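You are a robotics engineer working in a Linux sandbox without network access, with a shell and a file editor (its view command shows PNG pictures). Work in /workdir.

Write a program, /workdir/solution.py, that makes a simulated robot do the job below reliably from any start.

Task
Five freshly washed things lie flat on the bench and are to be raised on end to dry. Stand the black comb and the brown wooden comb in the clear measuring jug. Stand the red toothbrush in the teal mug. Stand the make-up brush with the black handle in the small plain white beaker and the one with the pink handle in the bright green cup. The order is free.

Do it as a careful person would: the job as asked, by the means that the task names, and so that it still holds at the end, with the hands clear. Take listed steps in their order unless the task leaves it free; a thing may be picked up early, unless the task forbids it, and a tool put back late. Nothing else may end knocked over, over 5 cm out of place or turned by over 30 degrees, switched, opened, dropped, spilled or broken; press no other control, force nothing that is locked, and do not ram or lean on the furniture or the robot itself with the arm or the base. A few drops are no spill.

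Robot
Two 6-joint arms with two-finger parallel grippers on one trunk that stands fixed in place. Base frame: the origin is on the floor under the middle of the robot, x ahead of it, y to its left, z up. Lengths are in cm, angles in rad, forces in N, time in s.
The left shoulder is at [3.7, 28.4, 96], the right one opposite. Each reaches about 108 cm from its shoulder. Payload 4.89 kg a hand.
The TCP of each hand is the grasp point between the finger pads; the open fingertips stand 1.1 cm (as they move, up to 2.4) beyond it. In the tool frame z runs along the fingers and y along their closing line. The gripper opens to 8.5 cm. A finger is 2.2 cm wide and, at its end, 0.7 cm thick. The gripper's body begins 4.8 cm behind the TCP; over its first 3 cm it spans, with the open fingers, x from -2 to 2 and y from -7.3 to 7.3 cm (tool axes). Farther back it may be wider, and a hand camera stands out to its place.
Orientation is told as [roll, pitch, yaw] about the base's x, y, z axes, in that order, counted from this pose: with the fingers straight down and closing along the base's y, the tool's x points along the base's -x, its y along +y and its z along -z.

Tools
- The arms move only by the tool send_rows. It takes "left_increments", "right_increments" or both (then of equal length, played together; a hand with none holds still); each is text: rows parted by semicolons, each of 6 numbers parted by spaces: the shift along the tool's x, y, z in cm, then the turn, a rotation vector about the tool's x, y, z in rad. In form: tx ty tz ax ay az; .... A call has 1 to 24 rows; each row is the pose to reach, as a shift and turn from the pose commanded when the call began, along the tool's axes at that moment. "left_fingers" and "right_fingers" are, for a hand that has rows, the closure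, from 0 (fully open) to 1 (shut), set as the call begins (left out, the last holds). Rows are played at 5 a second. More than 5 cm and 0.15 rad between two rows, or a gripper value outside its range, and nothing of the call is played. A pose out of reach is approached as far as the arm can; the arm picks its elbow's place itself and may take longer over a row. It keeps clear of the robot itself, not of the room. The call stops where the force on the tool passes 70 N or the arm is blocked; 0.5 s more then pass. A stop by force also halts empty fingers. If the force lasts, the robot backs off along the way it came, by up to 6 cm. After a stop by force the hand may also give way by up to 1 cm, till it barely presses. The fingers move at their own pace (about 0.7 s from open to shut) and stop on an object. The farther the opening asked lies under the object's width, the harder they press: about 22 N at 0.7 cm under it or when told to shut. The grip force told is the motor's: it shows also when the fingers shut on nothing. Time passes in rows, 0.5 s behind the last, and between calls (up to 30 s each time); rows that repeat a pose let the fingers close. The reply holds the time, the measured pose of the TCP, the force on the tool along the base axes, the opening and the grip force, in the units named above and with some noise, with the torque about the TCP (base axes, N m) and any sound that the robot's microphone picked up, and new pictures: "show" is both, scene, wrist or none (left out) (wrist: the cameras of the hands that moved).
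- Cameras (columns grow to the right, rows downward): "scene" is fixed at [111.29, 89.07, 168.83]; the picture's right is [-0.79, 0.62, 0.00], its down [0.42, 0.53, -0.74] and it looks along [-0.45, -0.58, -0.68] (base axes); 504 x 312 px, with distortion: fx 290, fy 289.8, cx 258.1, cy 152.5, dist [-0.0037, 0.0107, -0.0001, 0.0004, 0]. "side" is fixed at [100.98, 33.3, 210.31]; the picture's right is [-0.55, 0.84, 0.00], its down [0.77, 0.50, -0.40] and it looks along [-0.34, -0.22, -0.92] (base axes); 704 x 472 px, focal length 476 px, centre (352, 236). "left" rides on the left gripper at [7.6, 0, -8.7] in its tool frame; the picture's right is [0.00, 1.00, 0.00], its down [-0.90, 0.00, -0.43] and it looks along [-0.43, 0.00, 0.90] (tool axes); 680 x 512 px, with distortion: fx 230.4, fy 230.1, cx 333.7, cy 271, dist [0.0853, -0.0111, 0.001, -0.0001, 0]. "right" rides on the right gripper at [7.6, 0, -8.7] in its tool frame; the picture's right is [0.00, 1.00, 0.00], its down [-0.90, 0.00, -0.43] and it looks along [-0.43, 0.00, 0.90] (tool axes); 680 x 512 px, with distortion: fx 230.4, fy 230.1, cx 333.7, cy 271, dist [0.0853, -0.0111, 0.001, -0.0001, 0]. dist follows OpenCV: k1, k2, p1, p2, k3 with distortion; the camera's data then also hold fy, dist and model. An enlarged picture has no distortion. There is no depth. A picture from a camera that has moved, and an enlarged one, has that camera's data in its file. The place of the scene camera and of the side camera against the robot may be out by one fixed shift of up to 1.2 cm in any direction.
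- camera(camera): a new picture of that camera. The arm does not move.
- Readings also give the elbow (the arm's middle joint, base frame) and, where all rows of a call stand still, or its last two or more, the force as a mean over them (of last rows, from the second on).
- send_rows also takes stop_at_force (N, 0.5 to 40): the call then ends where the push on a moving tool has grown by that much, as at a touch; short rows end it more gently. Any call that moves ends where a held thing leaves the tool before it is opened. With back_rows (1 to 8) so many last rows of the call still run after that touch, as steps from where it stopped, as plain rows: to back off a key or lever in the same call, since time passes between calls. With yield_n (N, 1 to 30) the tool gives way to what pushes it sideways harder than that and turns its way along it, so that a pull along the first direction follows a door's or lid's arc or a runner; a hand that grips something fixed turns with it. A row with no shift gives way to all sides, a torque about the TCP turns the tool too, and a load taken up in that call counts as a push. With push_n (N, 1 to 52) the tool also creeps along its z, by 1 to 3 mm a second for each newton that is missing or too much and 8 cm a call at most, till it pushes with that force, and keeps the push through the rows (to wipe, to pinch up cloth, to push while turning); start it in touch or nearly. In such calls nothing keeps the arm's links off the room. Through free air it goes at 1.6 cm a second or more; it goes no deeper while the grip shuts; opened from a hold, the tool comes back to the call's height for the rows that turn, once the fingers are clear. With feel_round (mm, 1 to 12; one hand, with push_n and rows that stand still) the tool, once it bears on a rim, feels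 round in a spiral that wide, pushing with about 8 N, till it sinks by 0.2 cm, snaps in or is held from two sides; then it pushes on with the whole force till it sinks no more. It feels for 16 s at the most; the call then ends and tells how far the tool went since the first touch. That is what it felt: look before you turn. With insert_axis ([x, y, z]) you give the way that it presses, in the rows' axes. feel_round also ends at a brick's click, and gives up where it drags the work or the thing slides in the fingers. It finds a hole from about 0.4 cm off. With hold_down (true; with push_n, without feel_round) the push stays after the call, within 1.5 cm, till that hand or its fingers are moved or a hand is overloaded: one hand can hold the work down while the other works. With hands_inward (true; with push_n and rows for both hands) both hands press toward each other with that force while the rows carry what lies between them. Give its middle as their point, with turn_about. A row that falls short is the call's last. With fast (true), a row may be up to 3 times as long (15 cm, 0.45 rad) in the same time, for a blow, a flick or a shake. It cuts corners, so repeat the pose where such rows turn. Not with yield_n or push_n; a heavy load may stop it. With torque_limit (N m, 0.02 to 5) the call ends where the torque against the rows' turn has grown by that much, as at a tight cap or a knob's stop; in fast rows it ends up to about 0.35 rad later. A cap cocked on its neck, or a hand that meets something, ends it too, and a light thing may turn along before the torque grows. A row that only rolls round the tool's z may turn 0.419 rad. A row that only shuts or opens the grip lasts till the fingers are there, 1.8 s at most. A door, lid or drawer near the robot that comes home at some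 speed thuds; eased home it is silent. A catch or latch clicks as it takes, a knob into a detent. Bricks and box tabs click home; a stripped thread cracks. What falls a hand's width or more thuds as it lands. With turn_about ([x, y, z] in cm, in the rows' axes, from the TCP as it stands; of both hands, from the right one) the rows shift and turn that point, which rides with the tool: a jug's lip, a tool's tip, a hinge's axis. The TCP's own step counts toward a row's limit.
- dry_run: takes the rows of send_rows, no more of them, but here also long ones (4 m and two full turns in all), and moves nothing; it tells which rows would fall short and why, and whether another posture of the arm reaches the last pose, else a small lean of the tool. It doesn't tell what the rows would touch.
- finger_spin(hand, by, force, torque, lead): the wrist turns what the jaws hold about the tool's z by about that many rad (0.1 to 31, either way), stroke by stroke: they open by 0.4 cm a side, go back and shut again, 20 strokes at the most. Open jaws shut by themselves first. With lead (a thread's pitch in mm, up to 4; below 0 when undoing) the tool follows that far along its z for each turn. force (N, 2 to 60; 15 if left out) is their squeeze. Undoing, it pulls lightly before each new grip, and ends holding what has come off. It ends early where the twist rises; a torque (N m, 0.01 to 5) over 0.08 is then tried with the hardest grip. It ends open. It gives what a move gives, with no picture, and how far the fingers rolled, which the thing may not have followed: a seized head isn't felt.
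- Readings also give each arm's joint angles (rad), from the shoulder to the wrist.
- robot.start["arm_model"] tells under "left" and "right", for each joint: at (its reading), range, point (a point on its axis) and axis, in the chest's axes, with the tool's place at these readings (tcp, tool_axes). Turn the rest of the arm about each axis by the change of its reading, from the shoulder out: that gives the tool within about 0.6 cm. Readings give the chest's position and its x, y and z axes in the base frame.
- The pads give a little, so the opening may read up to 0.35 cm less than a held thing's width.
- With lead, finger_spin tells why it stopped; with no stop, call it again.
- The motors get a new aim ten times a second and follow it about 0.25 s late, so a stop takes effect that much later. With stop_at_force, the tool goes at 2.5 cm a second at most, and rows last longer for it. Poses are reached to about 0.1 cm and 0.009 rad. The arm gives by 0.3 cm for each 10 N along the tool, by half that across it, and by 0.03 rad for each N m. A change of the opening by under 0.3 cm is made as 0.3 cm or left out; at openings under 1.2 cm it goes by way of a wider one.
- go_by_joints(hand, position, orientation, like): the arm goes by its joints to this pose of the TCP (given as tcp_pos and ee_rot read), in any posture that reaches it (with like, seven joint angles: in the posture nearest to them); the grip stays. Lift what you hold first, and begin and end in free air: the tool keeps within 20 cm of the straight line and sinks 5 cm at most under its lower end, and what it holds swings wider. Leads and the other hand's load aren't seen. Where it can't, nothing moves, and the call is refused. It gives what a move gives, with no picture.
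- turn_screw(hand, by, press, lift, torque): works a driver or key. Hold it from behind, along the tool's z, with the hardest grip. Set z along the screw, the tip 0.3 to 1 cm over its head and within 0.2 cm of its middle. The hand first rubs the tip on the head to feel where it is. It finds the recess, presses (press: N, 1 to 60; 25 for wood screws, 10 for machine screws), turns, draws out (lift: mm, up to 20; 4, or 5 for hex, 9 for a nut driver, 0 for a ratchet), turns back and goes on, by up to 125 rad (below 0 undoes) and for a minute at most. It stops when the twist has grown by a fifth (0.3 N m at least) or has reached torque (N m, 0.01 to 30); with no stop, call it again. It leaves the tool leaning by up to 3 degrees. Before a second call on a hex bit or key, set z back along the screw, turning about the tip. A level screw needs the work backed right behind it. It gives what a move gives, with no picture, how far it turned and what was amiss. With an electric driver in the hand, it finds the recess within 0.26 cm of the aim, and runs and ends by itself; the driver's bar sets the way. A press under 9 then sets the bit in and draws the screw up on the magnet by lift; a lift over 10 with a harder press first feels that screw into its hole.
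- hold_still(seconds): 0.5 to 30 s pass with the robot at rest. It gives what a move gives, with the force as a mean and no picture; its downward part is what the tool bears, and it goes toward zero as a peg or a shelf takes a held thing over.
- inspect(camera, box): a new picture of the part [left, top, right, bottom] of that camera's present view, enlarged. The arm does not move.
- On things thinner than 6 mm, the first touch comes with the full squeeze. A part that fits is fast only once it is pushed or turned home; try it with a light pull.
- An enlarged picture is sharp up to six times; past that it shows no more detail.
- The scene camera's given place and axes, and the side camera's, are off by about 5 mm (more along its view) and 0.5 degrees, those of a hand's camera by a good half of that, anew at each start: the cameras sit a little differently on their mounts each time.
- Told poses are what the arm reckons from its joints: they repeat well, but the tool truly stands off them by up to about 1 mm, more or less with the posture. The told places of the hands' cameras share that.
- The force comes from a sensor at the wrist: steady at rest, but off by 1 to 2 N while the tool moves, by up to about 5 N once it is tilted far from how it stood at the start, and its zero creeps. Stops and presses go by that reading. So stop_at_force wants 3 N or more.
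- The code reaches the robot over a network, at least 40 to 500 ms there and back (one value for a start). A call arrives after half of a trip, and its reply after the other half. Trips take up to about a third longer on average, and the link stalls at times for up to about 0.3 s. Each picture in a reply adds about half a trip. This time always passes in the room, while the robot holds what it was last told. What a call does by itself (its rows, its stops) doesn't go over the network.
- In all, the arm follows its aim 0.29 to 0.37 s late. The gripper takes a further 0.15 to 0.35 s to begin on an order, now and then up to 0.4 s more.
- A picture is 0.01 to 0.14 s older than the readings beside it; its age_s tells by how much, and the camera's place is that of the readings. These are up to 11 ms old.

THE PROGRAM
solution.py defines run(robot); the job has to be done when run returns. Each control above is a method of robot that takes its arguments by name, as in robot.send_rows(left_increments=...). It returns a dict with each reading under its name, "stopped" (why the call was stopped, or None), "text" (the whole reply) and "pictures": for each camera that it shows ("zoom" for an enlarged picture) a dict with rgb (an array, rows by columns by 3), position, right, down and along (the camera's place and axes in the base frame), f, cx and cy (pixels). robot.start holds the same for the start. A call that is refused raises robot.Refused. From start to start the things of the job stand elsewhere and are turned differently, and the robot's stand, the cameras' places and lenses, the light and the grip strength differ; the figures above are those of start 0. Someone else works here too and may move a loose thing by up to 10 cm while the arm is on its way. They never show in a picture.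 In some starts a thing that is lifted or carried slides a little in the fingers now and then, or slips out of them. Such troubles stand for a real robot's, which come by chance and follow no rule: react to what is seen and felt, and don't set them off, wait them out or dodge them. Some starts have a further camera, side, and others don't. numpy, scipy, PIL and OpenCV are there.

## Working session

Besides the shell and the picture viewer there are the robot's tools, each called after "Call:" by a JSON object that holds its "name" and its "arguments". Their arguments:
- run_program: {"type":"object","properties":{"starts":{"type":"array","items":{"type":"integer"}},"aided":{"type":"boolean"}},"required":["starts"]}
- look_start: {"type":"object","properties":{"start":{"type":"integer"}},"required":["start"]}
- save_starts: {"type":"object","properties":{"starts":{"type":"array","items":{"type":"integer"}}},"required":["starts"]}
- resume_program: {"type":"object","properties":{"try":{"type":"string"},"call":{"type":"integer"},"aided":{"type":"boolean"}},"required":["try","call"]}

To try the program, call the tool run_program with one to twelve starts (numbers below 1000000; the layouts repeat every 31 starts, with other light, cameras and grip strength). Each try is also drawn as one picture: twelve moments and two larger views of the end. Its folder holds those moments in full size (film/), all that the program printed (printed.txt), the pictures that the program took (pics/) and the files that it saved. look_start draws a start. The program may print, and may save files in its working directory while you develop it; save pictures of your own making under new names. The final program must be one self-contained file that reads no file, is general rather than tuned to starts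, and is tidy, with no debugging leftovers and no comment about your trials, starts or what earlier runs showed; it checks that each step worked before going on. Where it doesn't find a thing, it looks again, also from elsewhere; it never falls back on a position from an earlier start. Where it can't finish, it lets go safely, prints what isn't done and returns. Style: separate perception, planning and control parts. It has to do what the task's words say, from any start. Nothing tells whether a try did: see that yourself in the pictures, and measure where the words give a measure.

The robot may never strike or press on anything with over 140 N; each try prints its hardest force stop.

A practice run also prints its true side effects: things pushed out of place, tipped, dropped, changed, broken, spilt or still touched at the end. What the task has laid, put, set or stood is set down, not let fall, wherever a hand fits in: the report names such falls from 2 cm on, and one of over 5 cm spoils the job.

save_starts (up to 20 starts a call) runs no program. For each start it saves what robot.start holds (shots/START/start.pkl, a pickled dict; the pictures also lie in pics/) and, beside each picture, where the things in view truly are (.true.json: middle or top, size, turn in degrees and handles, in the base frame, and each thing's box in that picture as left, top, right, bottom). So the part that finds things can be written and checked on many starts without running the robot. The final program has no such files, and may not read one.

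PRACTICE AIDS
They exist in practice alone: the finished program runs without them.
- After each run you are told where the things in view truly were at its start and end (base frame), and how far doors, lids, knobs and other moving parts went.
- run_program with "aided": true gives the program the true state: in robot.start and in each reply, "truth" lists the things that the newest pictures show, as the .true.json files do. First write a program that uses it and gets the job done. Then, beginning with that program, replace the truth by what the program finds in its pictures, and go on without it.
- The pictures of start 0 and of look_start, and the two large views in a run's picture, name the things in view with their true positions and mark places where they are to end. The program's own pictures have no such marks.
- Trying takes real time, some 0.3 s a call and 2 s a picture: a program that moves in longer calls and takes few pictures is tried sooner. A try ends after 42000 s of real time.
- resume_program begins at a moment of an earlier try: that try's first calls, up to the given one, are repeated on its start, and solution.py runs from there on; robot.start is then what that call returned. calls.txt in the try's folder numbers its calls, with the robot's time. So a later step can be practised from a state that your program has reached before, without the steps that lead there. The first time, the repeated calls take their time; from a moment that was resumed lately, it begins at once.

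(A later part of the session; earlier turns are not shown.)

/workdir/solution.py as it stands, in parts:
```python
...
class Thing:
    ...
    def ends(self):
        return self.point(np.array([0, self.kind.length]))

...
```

Call:
{"name": "run_program", "arguments": {"starts": [1024,1025,1026,1027,1028,1029]}}

```text
start 1024: the program ran to its end; ended at 517 s after 171 calls; force stops 0; side effects: none; picture: runs/037_start1024/film.png
truly, at the start (base frame, cm): toothbrush middle [83.5, -50.8, 86.7], turned 64.0 degrees; tooth mug top [85.1, -31.5, 86.5], turned -30.0 degrees; comb middle [83.9, 49.8, 86.2], turned -92.0 degrees; bench jug top [71.7, 16.0, 86.4], turned 163.0 degrees; comb middle [69.0, 41.0, 86.2], turned -60.0 degrees; make-up brush middle [91.3, -11.0, 87.0], turned -86.0 degrees; rinse beaker top [78.6, -4.4, 86.5], turned -144.0 degrees; make-up brush middle [96.2, -11.0, 87.0], turned -95.0 degrees; soda cup top [71.2, -29.2, 86.5], turned -101.0 degrees; weighing cup middle [71.2, -29.2, 89.8], turned -101.0 degrees; bench jug middle [70.3, 16.4, 93.2], turned 163.0 degrees; tooth mug middle [85.1, -31.5, 91.0], turned -30.0 degrees; rinsing beaker middle [78.6, -4.4, 90.0], turned -144.0 degrees; heated roller middle [95.0, -24.5, 89.0], turned -90.0 degrees; heated roller middle [95.0, -34.9, 89.0], turned -90.0 degrees; heated roller middle [96.2, -29.7, 89.0], turned -90.0 degrees
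truly, at the end (base frame, cm): toothbrush middle [86.4, -29.6, 95.5], turned 60.0 degrees; comb middle [71.8, 11.8, 95.7], turned 91.0 degrees; bench jug top [71.9, 15.9, 86.4], turned 161.0 degrees; comb middle [74.2, 20.1, 98.2], turned -120.0 degrees; make-up brush middle [80.3, -3.6, 93.9], turned 30.0 degrees; rinse beaker top [78.6, -4.4, 86.5], turned -144.0 degrees; make-up brush middle [74.0, -29.3, 93.9], turned 0.0 degrees; soda cup top [71.3, -29.2, 86.5], turned -101.0 degrees
truly, parts that move: ultraviolet steriliser box start button slides from 0 (shut) to 3 (open) mm: -0 at the start, -0 to -0 on the way, -0 at the end; brush washer pad turns from 0 (shut) to 360 (open) degrees: 0 at the start, 0 to 0 on the way, 0 at the end; brush washer switch slides from 0 (shut) to 18 (open) mm: 0 at the start, 0 to 0 on the way, 0 at the end; electric toothbrush power button slides from 0 (shut) to 3 (open) mm: -0 at the start, -0 to -0 on the way, -0 at the end; ultraviolet steriliser box lid turns from 0 (shut) to 100 (open) degrees: -0 at the start, -0 to -0 on the way, -0 at the end; straightener arm turns from 0 (shut) to 9 (open) degrees: 9 at the start, 9 to 9 on the way, 9 at the end; wax warmer dial turns from 0 (shut) to 180 (open) degrees: 0 at the start, 0 to 0 on the way, 0 at the end; ultrasonic cleaner start button slides from 0 (shut) to 3 (open) mm: -0 at the start, -0 to -0 on the way, -0 at the end
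All five things are seen standing in their vessels.

start 1025: the program ran to its end; ended at 498 s after 169 calls; force stops 0; side effects: none; picture: runs/037_start1025/film.png
truly, at the start (base frame, cm): toothbrush middle [72.5, -57.1, 86.7], turned -81.0 degrees; tooth mug top [70.7, -42.3, 86.5], turned 77.0 degrees; comb middle [79.6, 39.4, 86.2], turned 72.0 degrees; bench jug top [67.2, 16.5, 86.4], turned 5.0 degrees; comb middle [66.1, 57.1, 86.2], turned 109.0 degrees; make-up brush middle [86.3, -11.0, 87.0], turned -86.0 degrees; rinse beaker top [75.3, -2.6, 86.5], turned -163.0 degrees; make-up brush middle [91.2, -11.0, 87.0], turned -95.0 degrees; soda cup top [74.1, -12.9, 86.5], turned -4.0 degrees; bench jug middle [68.7, 16.6, 93.2], turned 5.0 degrees; ultraviolet steriliser box lid middle [89.9, 34.0, 91.7], turned to -0.0 degrees (shut 0.0, open 100.0); ultraviolet steriliser box start button middle [87.8, 20.9, 91.2], slid to -0.0 (shut 0.0, open 0.3); ultraviolet steriliser box middle [90.0, 31.6, 88.5], turned -90.0 degrees; weighing cup middle [74.1, -12.9, 89.8], turned -4.0 degrees; gel nail swatch middle [87.0, 53.8, 86.5], turned -96.0 degrees; tooth mug middle [70.7, -42.3, 91.0], turned 77.0 degrees
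truly, at the end (base frame, cm): toothbrush middle [72.9, -43.0, 95.5], turned -14.0 degrees; comb middle [70.1, 13.5, 95.7], turned 135.0 degrees; bench jug top [67.2, 16.5, 86.4], turned 5.0 degrees; comb middle [64.7, 12.4, 98.2], turned 61.0 degrees; make-up brush middle [76.8, -1.5, 93.9], turned 31.0 degrees; rinse beaker top [75.3, -2.6, 86.5], turned -163.0 degrees; make-up brush middle [76.4, -11.4, 93.9], turned 31.0 degrees; soda cup top [74.1, -12.9, 86.5], turned -4.0 degrees; tooth mug middle [70.7, -42.3, 91.0], turned 77.0 degrees
truly, parts that move: ultraviolet steriliser box lid turns from 0 (shut) to 100 (open) degrees: -0 at the start, -0 to -0 on the way, -0 at the end; ultraviolet steriliser box start button slides from 0 (shut) to 3 (open) mm: -0 at the start, -0 to -0 on the way, -0 at the end; electric toothbrush power button slides from 0 (shut) to 3 (open) mm: -0 at the start, -0 to -0 on the way, -0 at the end; brush washer pad turns from 0 (shut) to 360 (open) degrees: 0 at the start, 0 to 0 on the way, 0 at the end; brush washer switch slides from 0 (shut) to 18 (open) mm: 0 at the start, 0 to 0 on the way, 0 at the end; wax warmer dial turns from 0 (shut) to 180 (open) degrees: 0 at the start, 0 to 0 on the way, 0 at the end; straightener arm turns from 0 (shut) to 9 (open) degrees: 9 at the start, 9 to 9 on the way, 9 at the end
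All five things are seen standing in their vessels.

start 1026: the program ran to its end; ended at 465 s after 172 calls; force stops 0; side effects: none; picture: runs/037_start1026/film.png
truly, at the start (base frame, cm): toothbrush middle [71.7, -58.2, 86.7], turned -174.0 degrees; tooth mug top [76.7, -39.5, 86.5], turned -24.0 degrees; comb middle [70.6, 57.3, 86.2], turned 88.0 degrees; bench jug top [61.1, 15.1, 86.4], turned 174.0 degrees; comb middle [59.5, 37.3, 86.2], turned -121.0 degrees; make-up brush middle [81.3, -11.0, 87.0], turned -86.0 degrees; rinse beaker top [56.7, -1.3, 86.5], turned -166.0 degrees; make-up brush middle [86.2, -11.0, 87.0], turned -95.0 degrees; soda cup top [73.7, -21.6, 86.5], turned 88.0 degrees; weighing cup middle [73.7, -21.6, 89.8], turned 88.0 degrees; bench jug middle [59.6, 15.2, 93.2], turned 174.0 degrees; tooth mug middle [76.7, -39.5, 91.0], turned -24.0 degrees; rinsing beaker middle [56.7, -1.3, 90.0], turned -166.0 degrees; heated roller middle [85.0, -24.5, 89.0], turned -90.0 degrees; heated roller middle [85.0, -34.9, 89.0], turned -90.0 degrees; heated roller middle [86.2, -29.7, 89.0], turned -90.0 degrees
truly, at the end (base frame, cm): toothbrush middle [79.0, -39.7, 95.5], turned 0.0 degrees; tooth mug top [76.7, -39.5, 86.5], turned -24.0 degrees; comb middle [60.4, 10.6, 95.8], turned 85.0 degrees; bench jug top [61.4, 14.9, 86.4], turned 171.0 degrees; comb middle [64.6, 18.4, 98.2], turned -137.0 degrees; make-up brush middle [58.4, -0.6, 93.9], turned 33.0 degrees; rinse beaker top [56.7, -1.3, 86.5], turned -166.0 degrees; make-up brush middle [75.9, -21.2, 93.1], turned 11.0 degrees; soda cup top [73.7, -21.6, 86.5], turned 88.0 degrees; tooth mug middle [76.7, -39.5, 91.0], turned -24.0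 degrees; toothbrush head middle [88.8, -78.0, 104.9], turned -90.0 degrees; gel nail swatch middle [82.0, 53.8, 86.5], turned -96.0 degrees
truly, parts that move: ultraviolet steriliser box start button slides from 0 (shut) to 3 (open) mm: -0 at the start, -0 to -0 on the way, -0 at the end; brush washer pad turns from 0 (shut) to 360 (open) degrees: 0 at the start, 0 to 0 on the way, 0 at the end; brush washer switch slides from 0 (shut) to 18 (open) mm: 0 at the start, 0 to 0 on the way, 0 at the end; ultraviolet steriliser box lid turns from 0 (shut) to 100 (open) degrees: -0 at the start, -0 to -0 on the way, -0 at the end; nail lamp timer button slides from 0 (shut) to 3 (open) mm: -0 at the start, -0 to -0 on the way, -0 at the end; wax warmer dial turns from 0 (shut) to 180 (open) degrees: 0 at the start, 0 to 0 on the way, 0 at the end; straightener arm turns from 0 (shut) to 9 (open) degrees: 9 at the start, 9 to 9 on the way, 9 at the end; bench left top drawer slides from 0 (shut) to 400 (open) mm: 0 at the start, 0 to 0 on the way, 0 at the end
All five things are seen standing in their vessels.

start 1027: the program ran to its end; ended at 484 s after 171 calls; force stops 0; side effects: none; picture: runs/037_start1027/film.png
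truly, at the start (base frame, cm): toothbrush middle [72.2, -53.6, 86.7], turned -73.0 degrees; tooth mug top [75.1, -25.5, 86.5], turned 16.0 degrees; comb middle [75.0, 45.0, 86.2], turned -90.0 degrees; bench jug top [67.4, 11.7, 86.4], turned 95.0 degrees; comb middle [61.8, 46.2, 86.2], turned -107.0 degrees; make-up brush middle [86.3, -6.0, 87.0], turned -86.0 degrees; rinse beaker top [77.0, -11.6, 86.5], turned 81.0 degrees; make-up brush middle [91.2, -6.0, 87.0], turned -95.0 degrees; soda cup top [63.4, -8.2, 86.5], turned 150.0 degrees; bench jug middle [67.3, 13.2, 93.2], turned 95.0 degrees; weighing cup middle [63.4, -8.2, 89.8], turned 150.0 degrees; tooth mug middle [75.1, -25.5, 91.0], turned 16.0 degrees; rinsing beaker middle [77.0, -11.6, 90.0], turned 81.0 degrees; ultraviolet steriliser box start button middle [87.8, 25.9, 91.2], slid to -0.0 (shut 0.0, open 0.3); heated roller middle [90.0, -19.5, 89.0], turned -90.0 degrees; heated roller middle [91.2, -24.7, 89.0], turned -90.0 degrees
truly, at the end (base frame, cm): toothbrush middle [77.3, -24.9, 95.5], turned 15.0 degrees; tooth mug top [75.1, -25.5, 86.5], turned 16.0 degrees; comb middle [71.6, 12.8, 95.8], turned -163.0 degrees; bench jug top [67.4, 11.7, 86.4], turned 95.0 degrees; comb middle [67.7, 9.1, 96.2], turned 89.0 degrees; make-up brush middle [78.7, -10.6, 93.9], turned 35.0 degrees; rinse beaker top [77.1, -11.6, 86.5], turned 81.0 degrees; make-up brush middle [66.1, -7.4, 93.9], turned 9.0 degrees; soda cup top [63.5, -8.2, 86.5], turned 150.0 degrees
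truly, parts that move: ultraviolet steriliser box start button slides from 0 (shut) to 3 (open) mm: -0 at the start, -0 to -0 on the way, -0 at the end; electric toothbrush power button slides from 0 (shut) to 3 (open) mm: -0 at the start, -0 to -0 on the way, -0 at the end; brush washer switch slides from 0 (shut) to 18 (open) mm: 0 at the start, 0 to 0 on the way, 0 at the end; ultraviolet steriliser box lid turns from 0 (shut) to 100 (open) degrees: -0 at the start, -0 to -0 on the way, -0 at the end; brush washer pad turns from 0 (shut) to 360 (open) degrees: 0 at the start, 0 to 0 on the way, 0 at the end; straightener arm turns from 0 (shut) to 9 (open) degrees: 9 at the start, 9 to 9 on the way, 9 at the end; wax warmer dial turns from 0 (shut) to 180 (open) degrees: 0 at the start, 0 to 0 on the way, 0 at the end; hair straightener heat slider slides from 0 (shut) to 24 (open) mm: 0 at the start, 0 to 0 on the way, 0 at the end
All five things are seen standing in their vessels.

start 1028: the program ran to its end; ended at 497 s after 176 calls; force stops 0; side effects: none; picture: runs/037_start1028/film.png
truly, at the start (base frame, cm): toothbrush middle [69.5, -59.1, 86.7], turned -58.0 degrees; tooth mug top [62.0, -35.0, 86.5], turned 154.0 degrees; comb middle [75.1, 48.0, 86.2], turned 61.0 degrees; bench jug top [67.8, 13.7, 86.4], turned -15.0 degrees; comb middle [69.2, 28.8, 86.2], turned 161.0 degrees; make-up brush middle [86.3, -16.0, 87.0], turned -86.0 degrees; rinse beaker top [62.1, -3.5, 86.5], turned 65.0 degrees; make-up brush middle [91.2, -16.0, 87.0], turned -95.0 degrees; soda cup top [64.8, -18.2, 86.5], turned -35.0 degrees; tooth mug middle [62.0, -35.0, 91.0], turned 154.0 degrees; weighing cup middle [64.8, -18.2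, 89.8], turned -35.0 degrees; bench jug middle [69.2, 13.3, 93.2], turned -15.0 degrees; rinsing beaker middle [62.1, -3.5, 90.0], turned 65.0 degrees; heated roller middle [90.0, -29.5, 89.0], turned -90.0 degrees
truly, at the end (base frame, cm): toothbrush middle [64.3, -35.1, 95.4], turned -1.0 degrees; comb middle [69.4, 9.4, 95.8], turned 141.0 degrees; bench jug top [67.8, 13.7, 86.4], turned -15.0 degrees; comb middle [68.7, 16.0, 96.5], turned -132.0 degrees; make-up brush middle [63.7, -2.6, 93.9], turned 28.0 degrees; rinse beaker top [62.1, -3.5, 86.5], turned 65.0 degrees; make-up brush middle [67.0, -17.5, 93.1], turned 4.0 degrees; soda cup top [64.8, -18.2, 86.5], turned -35.0 degrees; tooth mug middle [62.0, -35.0, 91.0], turned 154.0 degrees
truly, parts that move: ultraviolet steriliser box start button slides from 0 (shut) to 3 (open) mm: -0 at the start, -0 to -0 on the way, -0 at the end; brush washer pad turns from 0 (shut) to 360 (open) degrees: 0 at the start, 0 to 0 on the way, 0 at the end; electric toothbrush power button slides from 0 (shut) to 3 (open) mm: -0 at the start, -0 to -0 on the way, -0 at the end; ultraviolet steriliser box lid turns from 0 (shut) to 100 (open) degrees: -0 at the start, -0 to -0 on the way, -0 at the end; brush washer switch slides from 0 (shut) to 18 (open) mm: 0 at the start, 0 to 0 on the way, 0 at the end; nail lamp timer button slides from 0 (shut) to 3 (open) mm: -0 at the start, -0 to -0 on the way, -0 at the end; roller heater switch slides from 0 (shut) to 18 (open) mm: 0 at the start, 0 to 0 on the way, 0 at the end; wax warmer dial turns from 0 (shut) to 180 (open) degrees: 0 at the start, 0 to 0 on the way, 0 at the end
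All five things are seen standing in their vessels.

start 1029: the program ran to its end; ended at 520 s after 179 calls; force stops 0; side effects: none; picture: runs/037_start1029/film.png
truly, at the start (base frame, cm): toothbrush middle [60.9, -37.3, 86.7], turned 84.0 degrees; tooth mug top [71.4, -32.9, 86.5], turned -53.0 degrees; comb middle [72.3, 64.3, 86.2], turned -149.0 degrees; bench jug top [70.2, 18.2, 86.4], turned -98.0 degrees; comb middle [67.9, 43.9, 86.2], turned -86.0 degrees; make-up brush middle [86.3, -6.0, 87.0], turned -86.0 degrees; rinse beaker top [77.6, 1.0, 86.5], turned -178.0 degrees; make-up brush middle [91.2, -6.0, 87.0], turned -95.0 degrees; soda cup top [73.6, -11.9, 86.5], turned 69.0 degrees; bench jug middle [70.0, 16.8, 93.2], turned -98.0 degrees; ultraviolet steriliser box start button middle [87.8, 25.9, 91.2], slid to -0.0 (shut 0.0, open 0.3); ultraviolet steriliser box lid middle [89.9, 39.0, 91.7], turned to -0.0 degrees (shut 0.0, open 100.0); weighing cup middle [73.6, -11.9, 89.8], turned 69.0 degrees; ultraviolet steriliser box middle [90.0, 36.6, 88.5], turned -90.0 degrees; tooth mug middle [71.4, -32.9, 91.0], turned -53.0 degrees; rinsing beaker middle [77.6, 1.0, 90.0], turned -178.0 degrees
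truly, at the end (base frame, cm): toothbrush middle [73.7, -33.0, 95.5], turned 1.0 degrees; tooth mug top [71.4, -32.9, 86.5], turned -53.0 degrees; comb middle [74.1, 17.1, 95.7], turned 171.0 degrees; bench jug top [70.2, 18.2, 86.4], turned -98.0 degrees; comb middle [68.9, 13.8, 98.1], turned 79.0 degrees; make-up brush middle [79.4, 1.3, 93.9], turned 13.0 degrees; rinse beaker top [77.6, 1.0, 86.5], turned -178.0 degrees; make-up brush middle [76.0, -10.5, 93.9], turned 28.0 degrees; soda cup top [73.6, -11.9, 86.5], turned 69.0 degrees; tooth mug middle [71.4, -32.9, 91.0], turned -53.0 degrees
truly, parts that move: ultraviolet steriliser box start button slides from 0 (shut) to 3 (open) mm: -0 at the start, -0 to -0 on the way, -0 at the end; ultraviolet steriliser box lid turns from 0 (shut) to 100 (open) degrees: -0 at the start, -0 to -0 on the way, -0 at the end; electric toothbrush power button slides from 0 (shut) to 3 (open) mm: -0 at the start, -0 to -0 on the way, -0 at the end; brush washer switch slides from 0 (shut) to 18 (open) mm: 0 at the start, 0 to 0 on the way, 0 at the end; brush washer pad turns from 0 (shut) to 360 (open) degrees: 0 at the start, 0 to 0 on the way, 0 at the end; straightener arm turns from 0 (shut) to 9 (open) degrees: 9 at the start, 9 to 9 on the way, 9 at the end; wax warmer dial turns from 0 (shut) to 180 (open) degrees: 0 at the start, 0 to 0 on the way, 0 at the end; ultrasonic cleaner start button slides from 0 (shut) to 3 (open) mm: -0 at the start, -0 to -0 on the way, -0 at the end
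All five things are seen standing in their vessels.
```

```bash
cd /workdir && cmp solution.py final_v5.py; ls runs | tail -8
```

```text
036_start221
036_start222
037_start1024
037_start1025
037_start1026
037_start1027
037_start1028
037_start1029
```

Call:
{"name": "run_program", "arguments": {"starts": [1030,1031,1032,1033,1034,1035]}}

```text
start 1030: the program ran to its end; ended at 656 s after 246 calls; force stops 0; side effects: none; picture: runs/038_start1030/film.png
truly, at the start (base frame, cm): toothbrush middle [67.4, -61.3, 86.7], turned 140.0 degrees; tooth mug top [61.2, -25.3, 86.5], turned -117.0 degrees; comb middle [63.3, 65.3, 86.2], turned -137.0 degrees; bench jug top [68.9, 37.7, 86.4], turned 65.0 degrees; comb middle [55.7, 32.0, 86.2], turned -85.0 degrees; make-up brush middle [81.3, -6.0, 87.0], turned -86.0 degrees; rinse beaker top [62.8, 10.8, 86.5], turned -95.0 degrees; make-up brush middle [86.2, -6.0, 87.0], turned -95.0 degrees; soda cup top [63.4, -8.1, 86.5], turned -53.0 degrees; tooth mug middle [61.2, -25.3, 91.0], turned -117.0 degrees; weighing cup middle [63.4, -8.1, 89.8], turned -53.0 degrees; bench jug middle [69.5, 39.0, 93.2], turned 65.0 degrees; heated roller middle [85.0, -19.5, 89.0], turned -90.0 degrees; rinsing beaker middle [62.8, 10.8, 90.0], turned -95.0 degrees; heated roller middle [86.2, -24.7, 89.0], turned -90.0 degrees; heated roller middle [85.0, -29.9, 89.0], turned -90.0 degrees
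truly, at the end (base frame, cm): toothbrush middle [61.1, -23.0, 95.5], turned 89.0 degrees; tooth mug top [61.2, -25.3, 86.5], turned -117.0 degrees; comb middle [70.6, 34.6, 95.7], turned 122.0 degrees; bench jug top [68.9, 37.6, 86.4], turned 65.0 degrees; comb middle [71.2, 33.6, 98.1], turned 121.0 degrees; make-up brush middle [64.1, 12.1, 93.9], turned 43.0 degrees; rinse beaker top [62.8, 10.8, 86.5], turned -95.0 degrees; make-up brush middle [66.1, -7.3, 93.9], turned 13.0 degrees; soda cup top [63.5, -8.1, 86.5], turned -53.0 degrees; bench jug middle [69.5, 38.9, 93.2], turned 65.0 degrees; toothbrush head middle [88.8, -73.0, 104.9], turned -90.0 degrees; electric toothbrush power button middle [87.4, -73.0, 96.5], slid to -0.0 (shut 0.0, open 0.3); gel nail swatch middle [82.0, 58.8, 86.5], turned -96.0 degrees
truly, parts that move: electric toothbrush power button slides from 0 (shut) to 3 (open) mm: -0 at the start, -0 to -0 on the way, -0 at the end; brush washer switch slides from 0 (shut) to 18 (open) mm: 0 at the start, 0 to 0 on the way, 0 at the end; ultraviolet steriliser box start button slides from 0 (shut) to 3 (open) mm: -0 at the start, -0 to -0 on the way, -0 at the end; ultraviolet steriliser box lid turns from 0 (shut) to 100 (open) degrees: -0 at the start, -0 to -0 on the way, -0 at the end; wax warmer dial turns from 0 (shut) to 180 (open) degrees: 0 at the start, 0 to 0 on the way, 0 at the end; ultrasonic cleaner lid turns from 0 (shut) to 105 (open) degrees: -0 at the start, -0 to -0 on the way, -0 at the end; ultrasonic cleaner start button slides from 0 (shut) to 3 (open) mm: -0 at the start, -0 to -0 on the way, -0 at the end; brush washer pad turns from 0 (shut) to 360 (open) degrees: 0 at the start, 0 to 0 on the way, 0 at the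 end
Setback: it slipped out of the fingers. Looking at the bench again.
Setback: it slipped out of the fingers. Looking at the bench again.
All five things are seen standing in their vessels.

start 1031: the program ran to its end; ended at 498 s after 175 calls; force stops 0; side effects: none; picture: runs/038_start1031/film.png
truly, at the start (base frame, cm): toothbrush middle [72.6, -56.3, 86.7], turned 106.0 degrees; tooth mug top [80.6, -23.3, 86.5], turned -146.0 degrees; comb middle [74.4, 49.2, 86.2], turned -104.0 degrees; bench jug top [72.2, 3.4, 86.4], turned 97.0 degrees; comb middle [61.2, 45.6, 86.2], turned 94.0 degrees; make-up brush middle [86.3, -6.0, 87.0], turned -86.0 degrees; rinse beaker top [62.8, 20.8, 86.5], turned 5.0 degrees; make-up brush middle [91.2, -6.0, 87.0], turned -95.0 degrees; soda cup top [67.6, -13.2, 86.5], turned -36.0 degrees; weighing cup middle [67.6, -13.2, 89.8], turned -36.0 degrees; rinsing beaker middle [62.8, 20.8, 90.0], turned 5.0 degrees; bench jug middle [72.0, 4.9, 93.2], turned 97.0 degrees; tooth mug middle [80.6, -23.3, 91.0], turned -146.0 degrees; ultraviolet steriliser box start button middle [87.8, 25.9, 91.2], slid to -0.0 (shut 0.0, open 0.3); ultraviolet steriliser box lid middle [89.9, 39.0, 91.7], turned to -0.0 degrees (shut 0.0, open 100.0); heated roller middle [90.0, -19.5, 89.0], turned -90.0 degrees
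truly, at the end (base frame, cm): toothbrush middle [82.8, -22.6, 95.5], turned 14.0 degrees; tooth mug top [80.6, -23.3, 86.5], turned -146.0 degrees; comb middle [76.3, 4.5, 95.8], turned -162.0 degrees; bench jug top [72.2, 3.4, 86.4], turned 97.0 degrees; comb middle [72.5, 0.6, 96.2], turned 79.0 degrees; make-up brush middle [64.2, 22.1, 93.9], turned 45.0 degrees; rinse beaker top [62.8, 20.8, 86.5], turned 5.0 degrees; make-up brush middle [70.4, -12.4, 93.9], turned 13.0 degrees; soda cup top [67.7, -13.2, 86.5], turned -37.0 degrees
truly, parts that move: ultraviolet steriliser box start button slides from 0 (shut) to 3 (open) mm: -0 at the start, -0 to -0 on the way, -0 at the end; ultraviolet steriliser box lid turns from 0 (shut) to 100 (open) degrees: -0 at the start, -0 to -0 on the way, -0 at the end; brush washer switch slides from 0 (shut) to 18 (open) mm: 0 at the start, 0 to 0 on the way, 0 at the end; brush washer pad turns from 0 (shut) to 360 (open) degrees: 0 at the start, 0 to 0 on the way, 0 at the end; electric toothbrush power button slides from 0 (shut) to 3 (open) mm: -0 at the start, -0 to -0 on the way, -0 at the end; straightener arm turns from 0 (shut) to 9 (open) degrees: 9 at the start, 9 to 9 on the way, 9 at the end; wax warmer dial turns from 0 (shut) to 180 (open) degrees: 0 at the start, 0 to 0 on the way, 0 at the end; nail lamp tray slides from 0 (shut) to 100 (open) mm: 0 at the start, 0 to 0 on the way, 0 at the end
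All five things are seen standing in their vessels.

start 1032: the program ran to its end; ended at 563 s after 203 calls; force stops 0; side effects: none; picture: runs/038_start1032/film.png
truly, at the start (base frame, cm): toothbrush middle [72.3, -66.2, 86.7], turned 106.0 degrees; tooth mug top [84.4, -43.9, 86.5], turned -93.0 degrees; comb middle [80.0, 40.0, 86.2], turned -90.0 degrees; bench jug top [79.8, 18.1, 86.4], turned -94.0 degrees; comb middle [72.3, 48.2, 86.2], turned -106.0 degrees; make-up brush middle [91.3, -11.0, 87.0], turned -86.0 degrees; rinse beaker top [73.0, -4.8, 86.5], turned 128.0 degrees; make-up brush middle [96.2, -11.0, 87.0], turned -95.0 degrees; soda cup top [84.0, -16.7, 86.5], turned 4.0 degrees; bench jug middle [79.7, 16.6, 93.2], turned -94.0 degrees; rinsing beaker middle [73.0, -4.8, 90.0], turned 128.0 degrees; weighing cup middle [84.0, -16.7, 89.8], turned 4.0 degrees
truly, at the end (base frame, cm): toothbrush middle [86.1, -43.9, 94.8], turned -3.0 degrees; tooth mug top [84.4, -43.9, 86.5], turned -93.0 degrees; comb middle [83.9, 16.9, 95.8], turned 165.0 degrees; bench jug top [79.8, 18.1, 86.4], turned -94.0 degrees; comb middle [79.9, 13.3, 98.2], turned 90.0 degrees; make-up brush middle [74.9, -3.8, 93.9], turned 32.0 degrees; rinse beaker top [73.2, -4.7, 86.5], turned 129.0 degrees; make-up brush middle [86.3, -15.9, 93.1], turned 15.0 degrees; soda cup top [84.3, -16.6, 86.5], turned 4.0 degrees
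truly, parts that move: ultraviolet steriliser box start button slides from 0 (shut) to 3 (open) mm: -0 at the start, -0 to -0 on the way, -0 at the end; brush washer pad turns from 0 (shut) to 360 (open) degrees: 0 at the start, 0 to 0 on the way, 0 at the end; brush washer switch slides from 0 (shut) to 18 (open) mm: 0 at the start, 0 to 0 on the way, 0 at the end; electric toothbrush power button slides from 0 (shut) to 3 (open) mm: -0 at the start, -0 to -0 on the way, -0 at the end; ultraviolet steriliser box lid turns from 0 (shut) to 100 (open) degrees: -0 at the start, -0 to -0 on the way, -0 at the end; wax warmer dial turns from 0 (shut) to 180 (open) degrees: 0 at the start, 0 to 0 on the way, 0 at the end; straightener arm turns from 0 (shut) to 9 (open) degrees: 9 at the start, 9 to 9 on the way, 9 at the end; ultrasonic cleaner start button slides from 0 (shut) to 3 (open) mm: -0 at the start, -0 to -0 on the way, -0 at the end
All five things are seen standing in their vessels.

start 1033: the program ran to its end; ended at 461 s after 170 calls; force stops 0; side effects: none; picture: runs/038_start1033/film.png
truly, at the start (base frame, cm): toothbrush middle [69.7, -45.2, 86.7], turned -119.0 degrees; comb middle [66.4, 51.7, 86.2], turned 85.0 degrees; bench jug top [70.2, 12.7, 86.4], turned -1.0 degrees; comb middle [56.4, 48.4, 86.2], turned -87.0 degrees; make-up brush middle [81.3, -6.0, 87.0], turned -86.0 degrees; rinse beaker top [55.8, 20.8, 86.5], turned 107.0 degrees; make-up brush middle [86.2, -6.0, 87.0], turned -95.0 degrees; soda cup top [68.0, -6.6, 86.5], turned -156.0 degrees; tooth mug middle [57.1, -25.9, 91.0], turned -14.0 degrees; rinsing beaker middle [55.8, 20.8, 90.0], turned 107.0 degrees; bench jug middle [71.7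, 12.7, 93.2], turned -1.0 degrees; weighing cup middle [68.0, -6.6, 89.8], turned -156.0 degrees; ultraviolet steriliser box start button middle [82.8, 25.9, 91.2], slid to -0.0 (shut 0.0, open 0.3); ultraviolet steriliser box lid middle [84.9, 39.0, 91.7], turned to -0.0 degrees (shut 0.0, open 100.0); heated roller middle [85.0, -19.5, 89.0], turned -90.0 degrees; ultraviolet steriliser box middle [85.0, 36.6, 88.5], turned -90.0 degrees
truly, at the end (base frame, cm): toothbrush middle [58.8, -25.9, 94.8], turned -4.0 degrees; tooth mug top [57.1, -25.9, 86.5], turned -14.0 degrees; comb middle [72.3, 8.9, 95.8], turned 126.0 degrees; bench jug top [70.2, 12.7, 86.4], turned -1.0 degrees; comb middle [72.4, 16.9, 98.2], turned -120.0 degrees; make-up brush middle [56.7, 22.4, 93.9], turned 59.0 degrees; rinse beaker top [55.8, 20.8, 86.5], turned 107.0 degrees; make-up brush middle [70.6, -7.3, 93.9], turned -20.0 degrees; soda cup top [68.0, -6.6, 86.5], turned -156.0 degrees; toothbrush head middle [88.8, -73.0, 104.9], turned -90.0 degrees; electric toothbrush power button middle [87.4, -73.0, 96.5], slid to -0.0 (shut 0.0, open 0.3); gel nail swatch middle [82.0, 58.8, 86.5], turned -96.0 degrees
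truly, parts that move: ultraviolet steriliser box start button slides from 0 (shut) to 3 (open) mm: -0 at the start, -0 to -0 on the way, -0 at the end; ultraviolet steriliser box lid turns from 0 (shut) to 100 (open) degrees: -0 at the start, -0 to -0 on the way, -0 at the end; electric toothbrush power button slides from 0 (shut) to 3 (open) mm: -0 at the start, -0 to -0 on the way, -0 at the end; brush washer switch slides from 0 (shut) to 18 (open) mm: 0 at the start, 0 to 0 on the way, 0 at the end; brush washer pad turns from 0 (shut) to 360 (open) degrees: 0 at the start, 0 to 0 on the way, 0 at the end; wax warmer dial turns from 0 (shut) to 180 (open) degrees: 0 at the start, 0 to 0 on the way, 0 at the end; ultrasonic cleaner lid turns from 0 (shut) to 105 (open) degrees: -0 at the start, -0 to -0 on the way, -0 at the end; ultrasonic cleaner start button slides from 0 (shut) to 3 (open) mm: -0 at the start, -0 to -0 on the way, -0 at the end
All five things are seen standing in their vessels.

start 1034: the program ran to its end; ended at 508 s after 184 calls; force stops 0; side effects: none; picture: runs/038_start1034/film.png
truly, at the start (base frame, cm): toothbrush middle [68.4, -55.1, 86.7], turned -15.0 degrees; tooth mug top [65.3, -34.4, 86.5], turned 163.0 degrees; comb middle [70.5, 56.8, 86.2], turned 106.0 degrees; bench jug top [63.3, 14.6, 86.4], turned 19.0 degrees; comb middle [63.6, 33.6, 86.2], turned 16.0 degrees; make-up brush middle [81.3, -11.0, 87.0], turned -86.0 degrees; rinse beaker top [72.0, 0.4, 86.5], turned 99.0 degrees; make-up brush middle [86.2, -11.0, 87.0], turned -95.0 degrees; soda cup top [64.3, -13.3, 86.5], turned -72.0 degrees; bench jug middle [64.7, 15.1, 93.2], turned 19.0 degrees; tooth mug middle [65.3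, -34.4, 91.0], turned 163.0 degrees; ultraviolet steriliser box start button middle [82.8, 20.9, 91.2], slid to -0.0 (shut 0.0, open 0.3); heated roller middle [85.0, -34.9, 89.0], turned -90.0 degrees; heated roller middle [86.2, -40.1, 89.0], turned -90.0 degrees; heated roller middle [86.2, -29.7, 89.0], turned -90.0 degrees; ultraviolet steriliser box lid middle [84.9, 34.0, 91.7], turned to -0.0 degrees (shut 0.0, open 100.0)
truly, at the end (base frame, cm): toothbrush middle [67.6, -34.3, 95.5], turned 0.0 degrees; tooth mug top [65.3, -34.4, 86.5], turned 163.0 degrees; comb middle [66.3, 11.7, 95.8], turned 135.0 degrees; bench jug top [63.3, 14.7, 86.4], turned 19.0 degrees; comb middle [62.1, 19.5, 98.3], turned -75.0 degrees; make-up brush middle [73.8, 1.0, 93.9], turned 14.0 degrees; rinse beaker top [72.0, 0.4, 86.5], turned 99.0 degrees; make-up brush middle [67.0, -12.5, 93.9], turned 11.0 degrees; soda cup top [64.4, -13.3, 86.5], turned -72.0 degrees; tooth mug middle [65.3, -34.4, 91.0], turned 163.0 degrees; toothbrush head middle [88.8, -78.0, 104.9], turned -90.0 degrees; gel nail swatch middle [82.0, 53.8, 86.5], turned -96.0 degrees
truly, parts that move: ultraviolet steriliser box start button slides from 0 (shut) to 3 (open) mm: -0 at the start, -0 to -0 on the way, -0 at the end; ultraviolet steriliser box lid turns from 0 (shut) to 100 (open) degrees: -0 at the start, -0 to -0 on the way, -0 at the end; electric toothbrush power button slides from 0 (shut) to 3 (open) mm: -0 at the start, -0 to -0 on the way, -0 at the end; brush washer pad turns from 0 (shut) to 360 (open) degrees: 0 at the start, 0 to 0 on the way, 0 at the end; brush washer switch slides from 0 (shut) to 18 (open) mm: 0 at the start, 0 to 0 on the way, 0 at the end; wax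 warmer dial turns from 0 (shut) to 180 (open) degrees: 0 at the start, 0 to 0 on the way, 0 at the end; roller heater switch slides from 0 (shut) to 18 (open) mm: 0 at the start, 0 to 0 on the way, 0 at the end; roller heater lid turns from 0 (shut) to 100 (open) degrees: -0 at the start, -0 to -0 on the way, -0 at the end
All five things are seen standing in their vessels.

start 1035: the program ran to its end; ended at 477 s after 171 calls; force stops 0; side effects: none; picture: runs/038_start1035/film.png
truly, at the start (base frame, cm): toothbrush middle [71.1, -60.9, 86.7], turned -68.0 degrees; tooth mug top [59.1, -45.5, 86.5], turned -145.0 degrees; comb middle [71.5, 40.0, 86.2], turned -104.0 degrees; bench jug top [60.0, -5.3, 86.4], turned 95.0 degrees; comb middle [57.1, 27.7, 86.2], turned -84.0 degrees; make-up brush middle [81.3, -16.0, 87.0], turned -86.0 degrees; rinse beaker top [73.5, -8.1, 86.5], turned 35.0 degrees; make-up brush middle [86.2, -16.0, 87.0], turned -95.0 degrees; soda cup top [66.6, -23.8, 86.5], turned 148.0 degrees; tooth mug middle [59.1, -45.5, 91.0], turned -145.0 degrees; bench jug middle [59.9, -3.9, 93.2], turned 95.0 degrees; weighing cup middle [66.6, -23.8, 89.8], turned 148.0 degrees; heated roller middle [85.0, -29.5, 89.0], turned -90.0 degrees; rinsing beaker middle [73.5, -8.1, 90.0], turned 35.0 degrees; heated roller middle [85.0, -39.9, 89.0], turned -90.0 degrees; heated roller middle [86.2, -34.7, 89.0], turned -90.0 degrees
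truly, at the end (base frame, cm): toothbrush middle [60.7, -46.0, 94.8], turned -17.0 degrees; comb middle [64.2, -4.3, 95.8], turned -160.0 degrees; bench jug top [60.0, -5.3, 86.4], turned 95.0 degrees; comb middle [57.6, -9.5, 98.2], turned 62.0 degrees; make-up brush middle [73.0, -6.3, 93.9], turned 101.0 degrees; rinse beaker top [73.5, -8.1, 86.5], turned 35.0 degrees; make-up brush middle [69.4, -24.0, 93.9], turned -3.0 degrees; soda cup top [66.6, -23.8, 86.5], turned 148.0 degrees; tooth mug middle [59.1, -45.5, 91.0], turned -145.0 degrees
truly, parts that move: ultraviolet steriliser box start button slides from 0 (shut) to 3 (open) mm: -0 at the start, -0 to -0 on the way, -0 at the end; brush washer pad turns from 0 (shut) to 360 (open) degrees: 0 at the start, 0 to 0 on the way, 0 at the end; electric toothbrush power button slides from 0 (shut) to 3 (open) mm: -0 at the start, -0 to -0 on the way, -0 at the end; ultraviolet steriliser box lid turns from 0 (shut) to 100 (open) degrees: -0 at the start, -0 to -0 on the way, -0 at the end; brush washer switch slides from 0 (shut) to 18 (open) mm: 0 at the start, 0 to 0 on the way, 0 at the end; nail lamp timer button slides from 0 (shut) to 3 (open) mm: -0 at the start, -0 to -0 on the way, -0 at the end; wax warmer dial turns from 0 (shut) to 180 (open) degrees: 0 at the start, 0 to 0 on the way, 0 at the end; roller heater switch slides from 0 (shut) to 18 (open) mm: 0 at the start, 0 to 0 on the way, 0 at the end
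All five things are seen standing in their vessels.
```

View /workdir/runs/038_start1030/film.png

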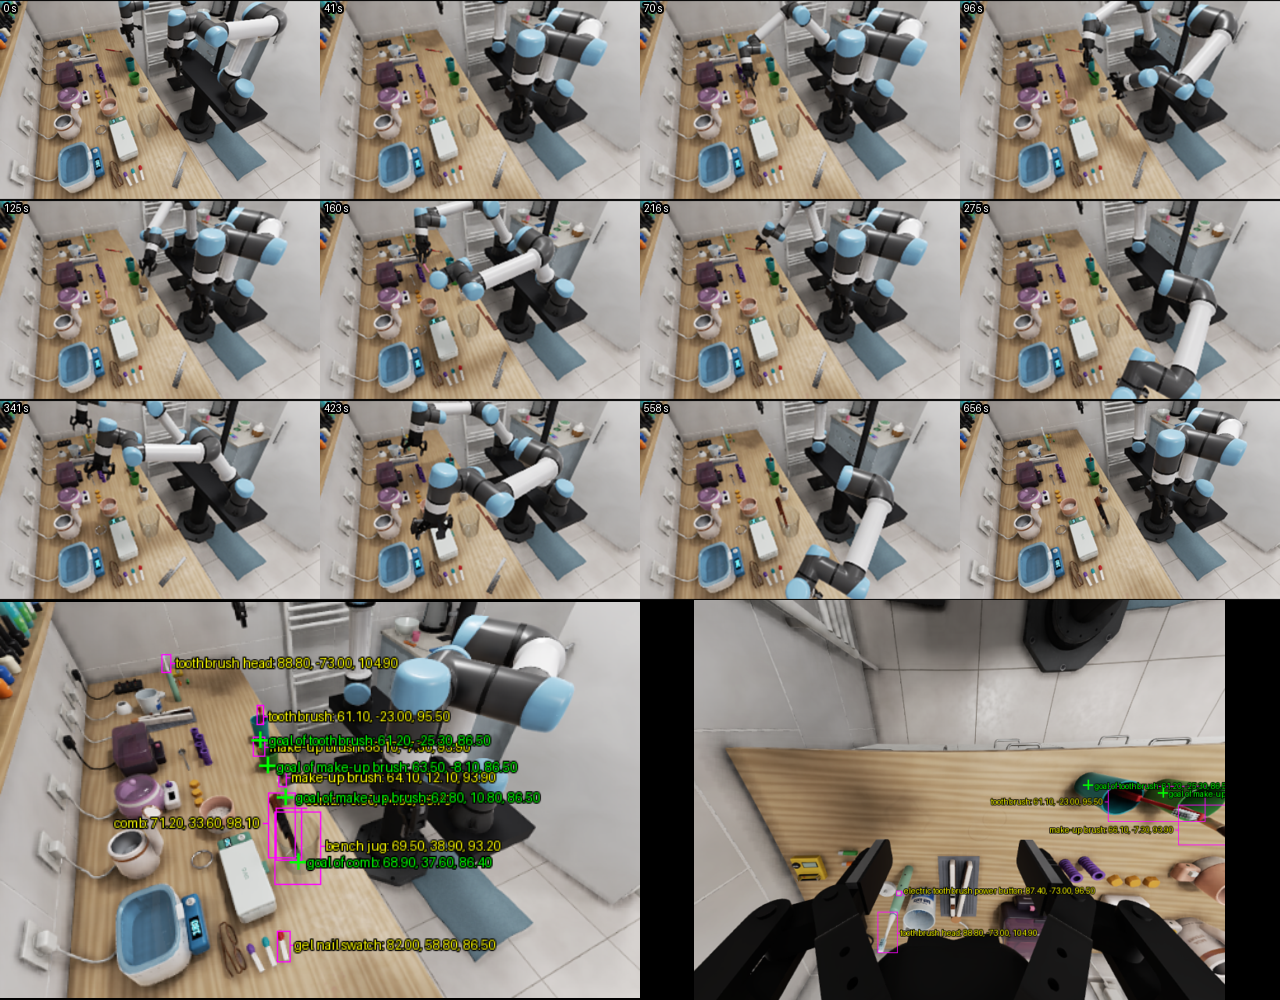

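```bash
cd /workdir && cmp solution.py final_v5.py && echo same; grep -nE "slip|left the tool" runs/038_start1030/calls.txt | head; ls runs/038_start1035/film runs/038_start1035/pics | tail -30; python3 - <<'E'
import cv2,glob,numpy as np
ims=[]
for d in sorted(glob.glob('/workdir/runs/03[78]_start*')):
    fs=sorted(glob.glob(d+'/pics/*_left.png'))
    im=cv2.imread(fs[-5])[40:400,60:660]; im=cv2.resize(im,(500,300),interpolation=cv2.INTER_AREA)
    cv2.putText(im,d[-4:],(6,22),0,0.7,(0,255,255),2); ims.append(im)
cv2.imwrite('/workdir/ends.png',np.vstack([np.hstack(ims[i:i+3]) for i in range(0,12,3)]))
E
```

```text
same
181_right.json
181_right.png
183_left.json
183_left.png
183_right.json
183_right.png
192_left.json
192_left.png
192_right.json
192_right.png
200_left.json
200_left.png
200_right.json
200_right.png
202_left.json
202_left.png
202_right.json
202_right.png
204_left.json
204_left.png
204_right.json
204_right.png
206_left.json
206_left.png
206_right.json
206_right.png
208_left.json
208_left.png
208_right.json
208_right.png
```

View /workdir/ends.png

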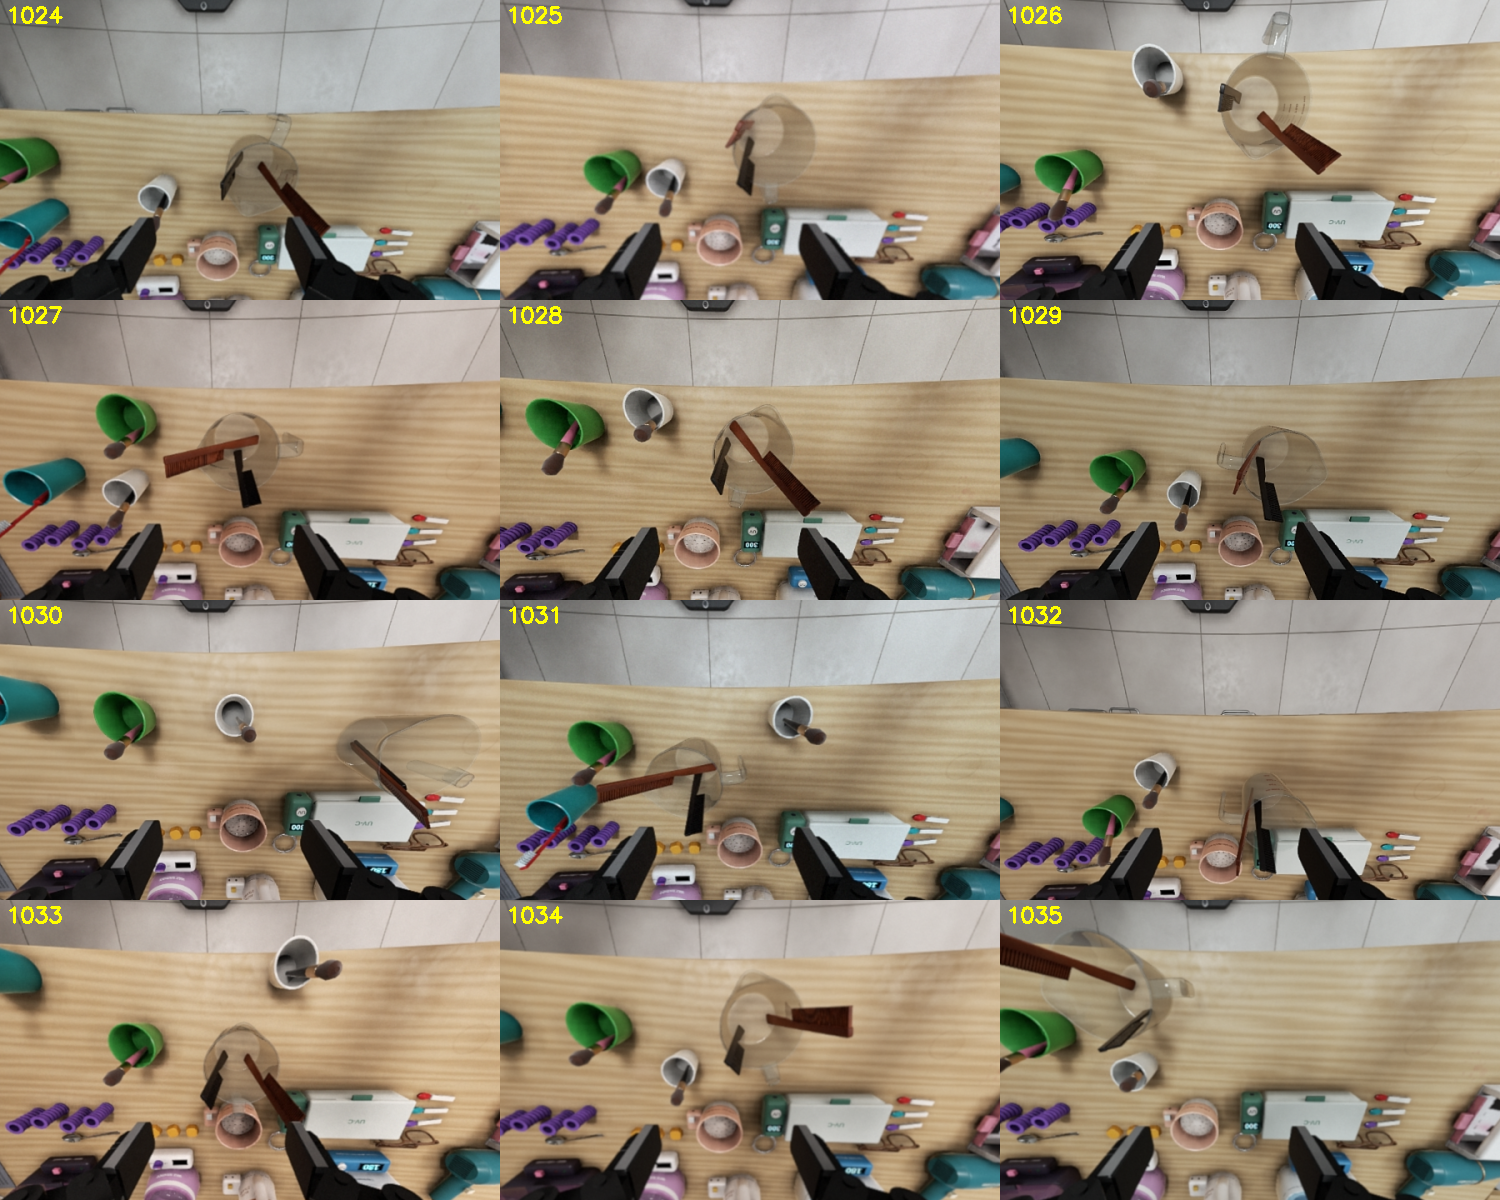

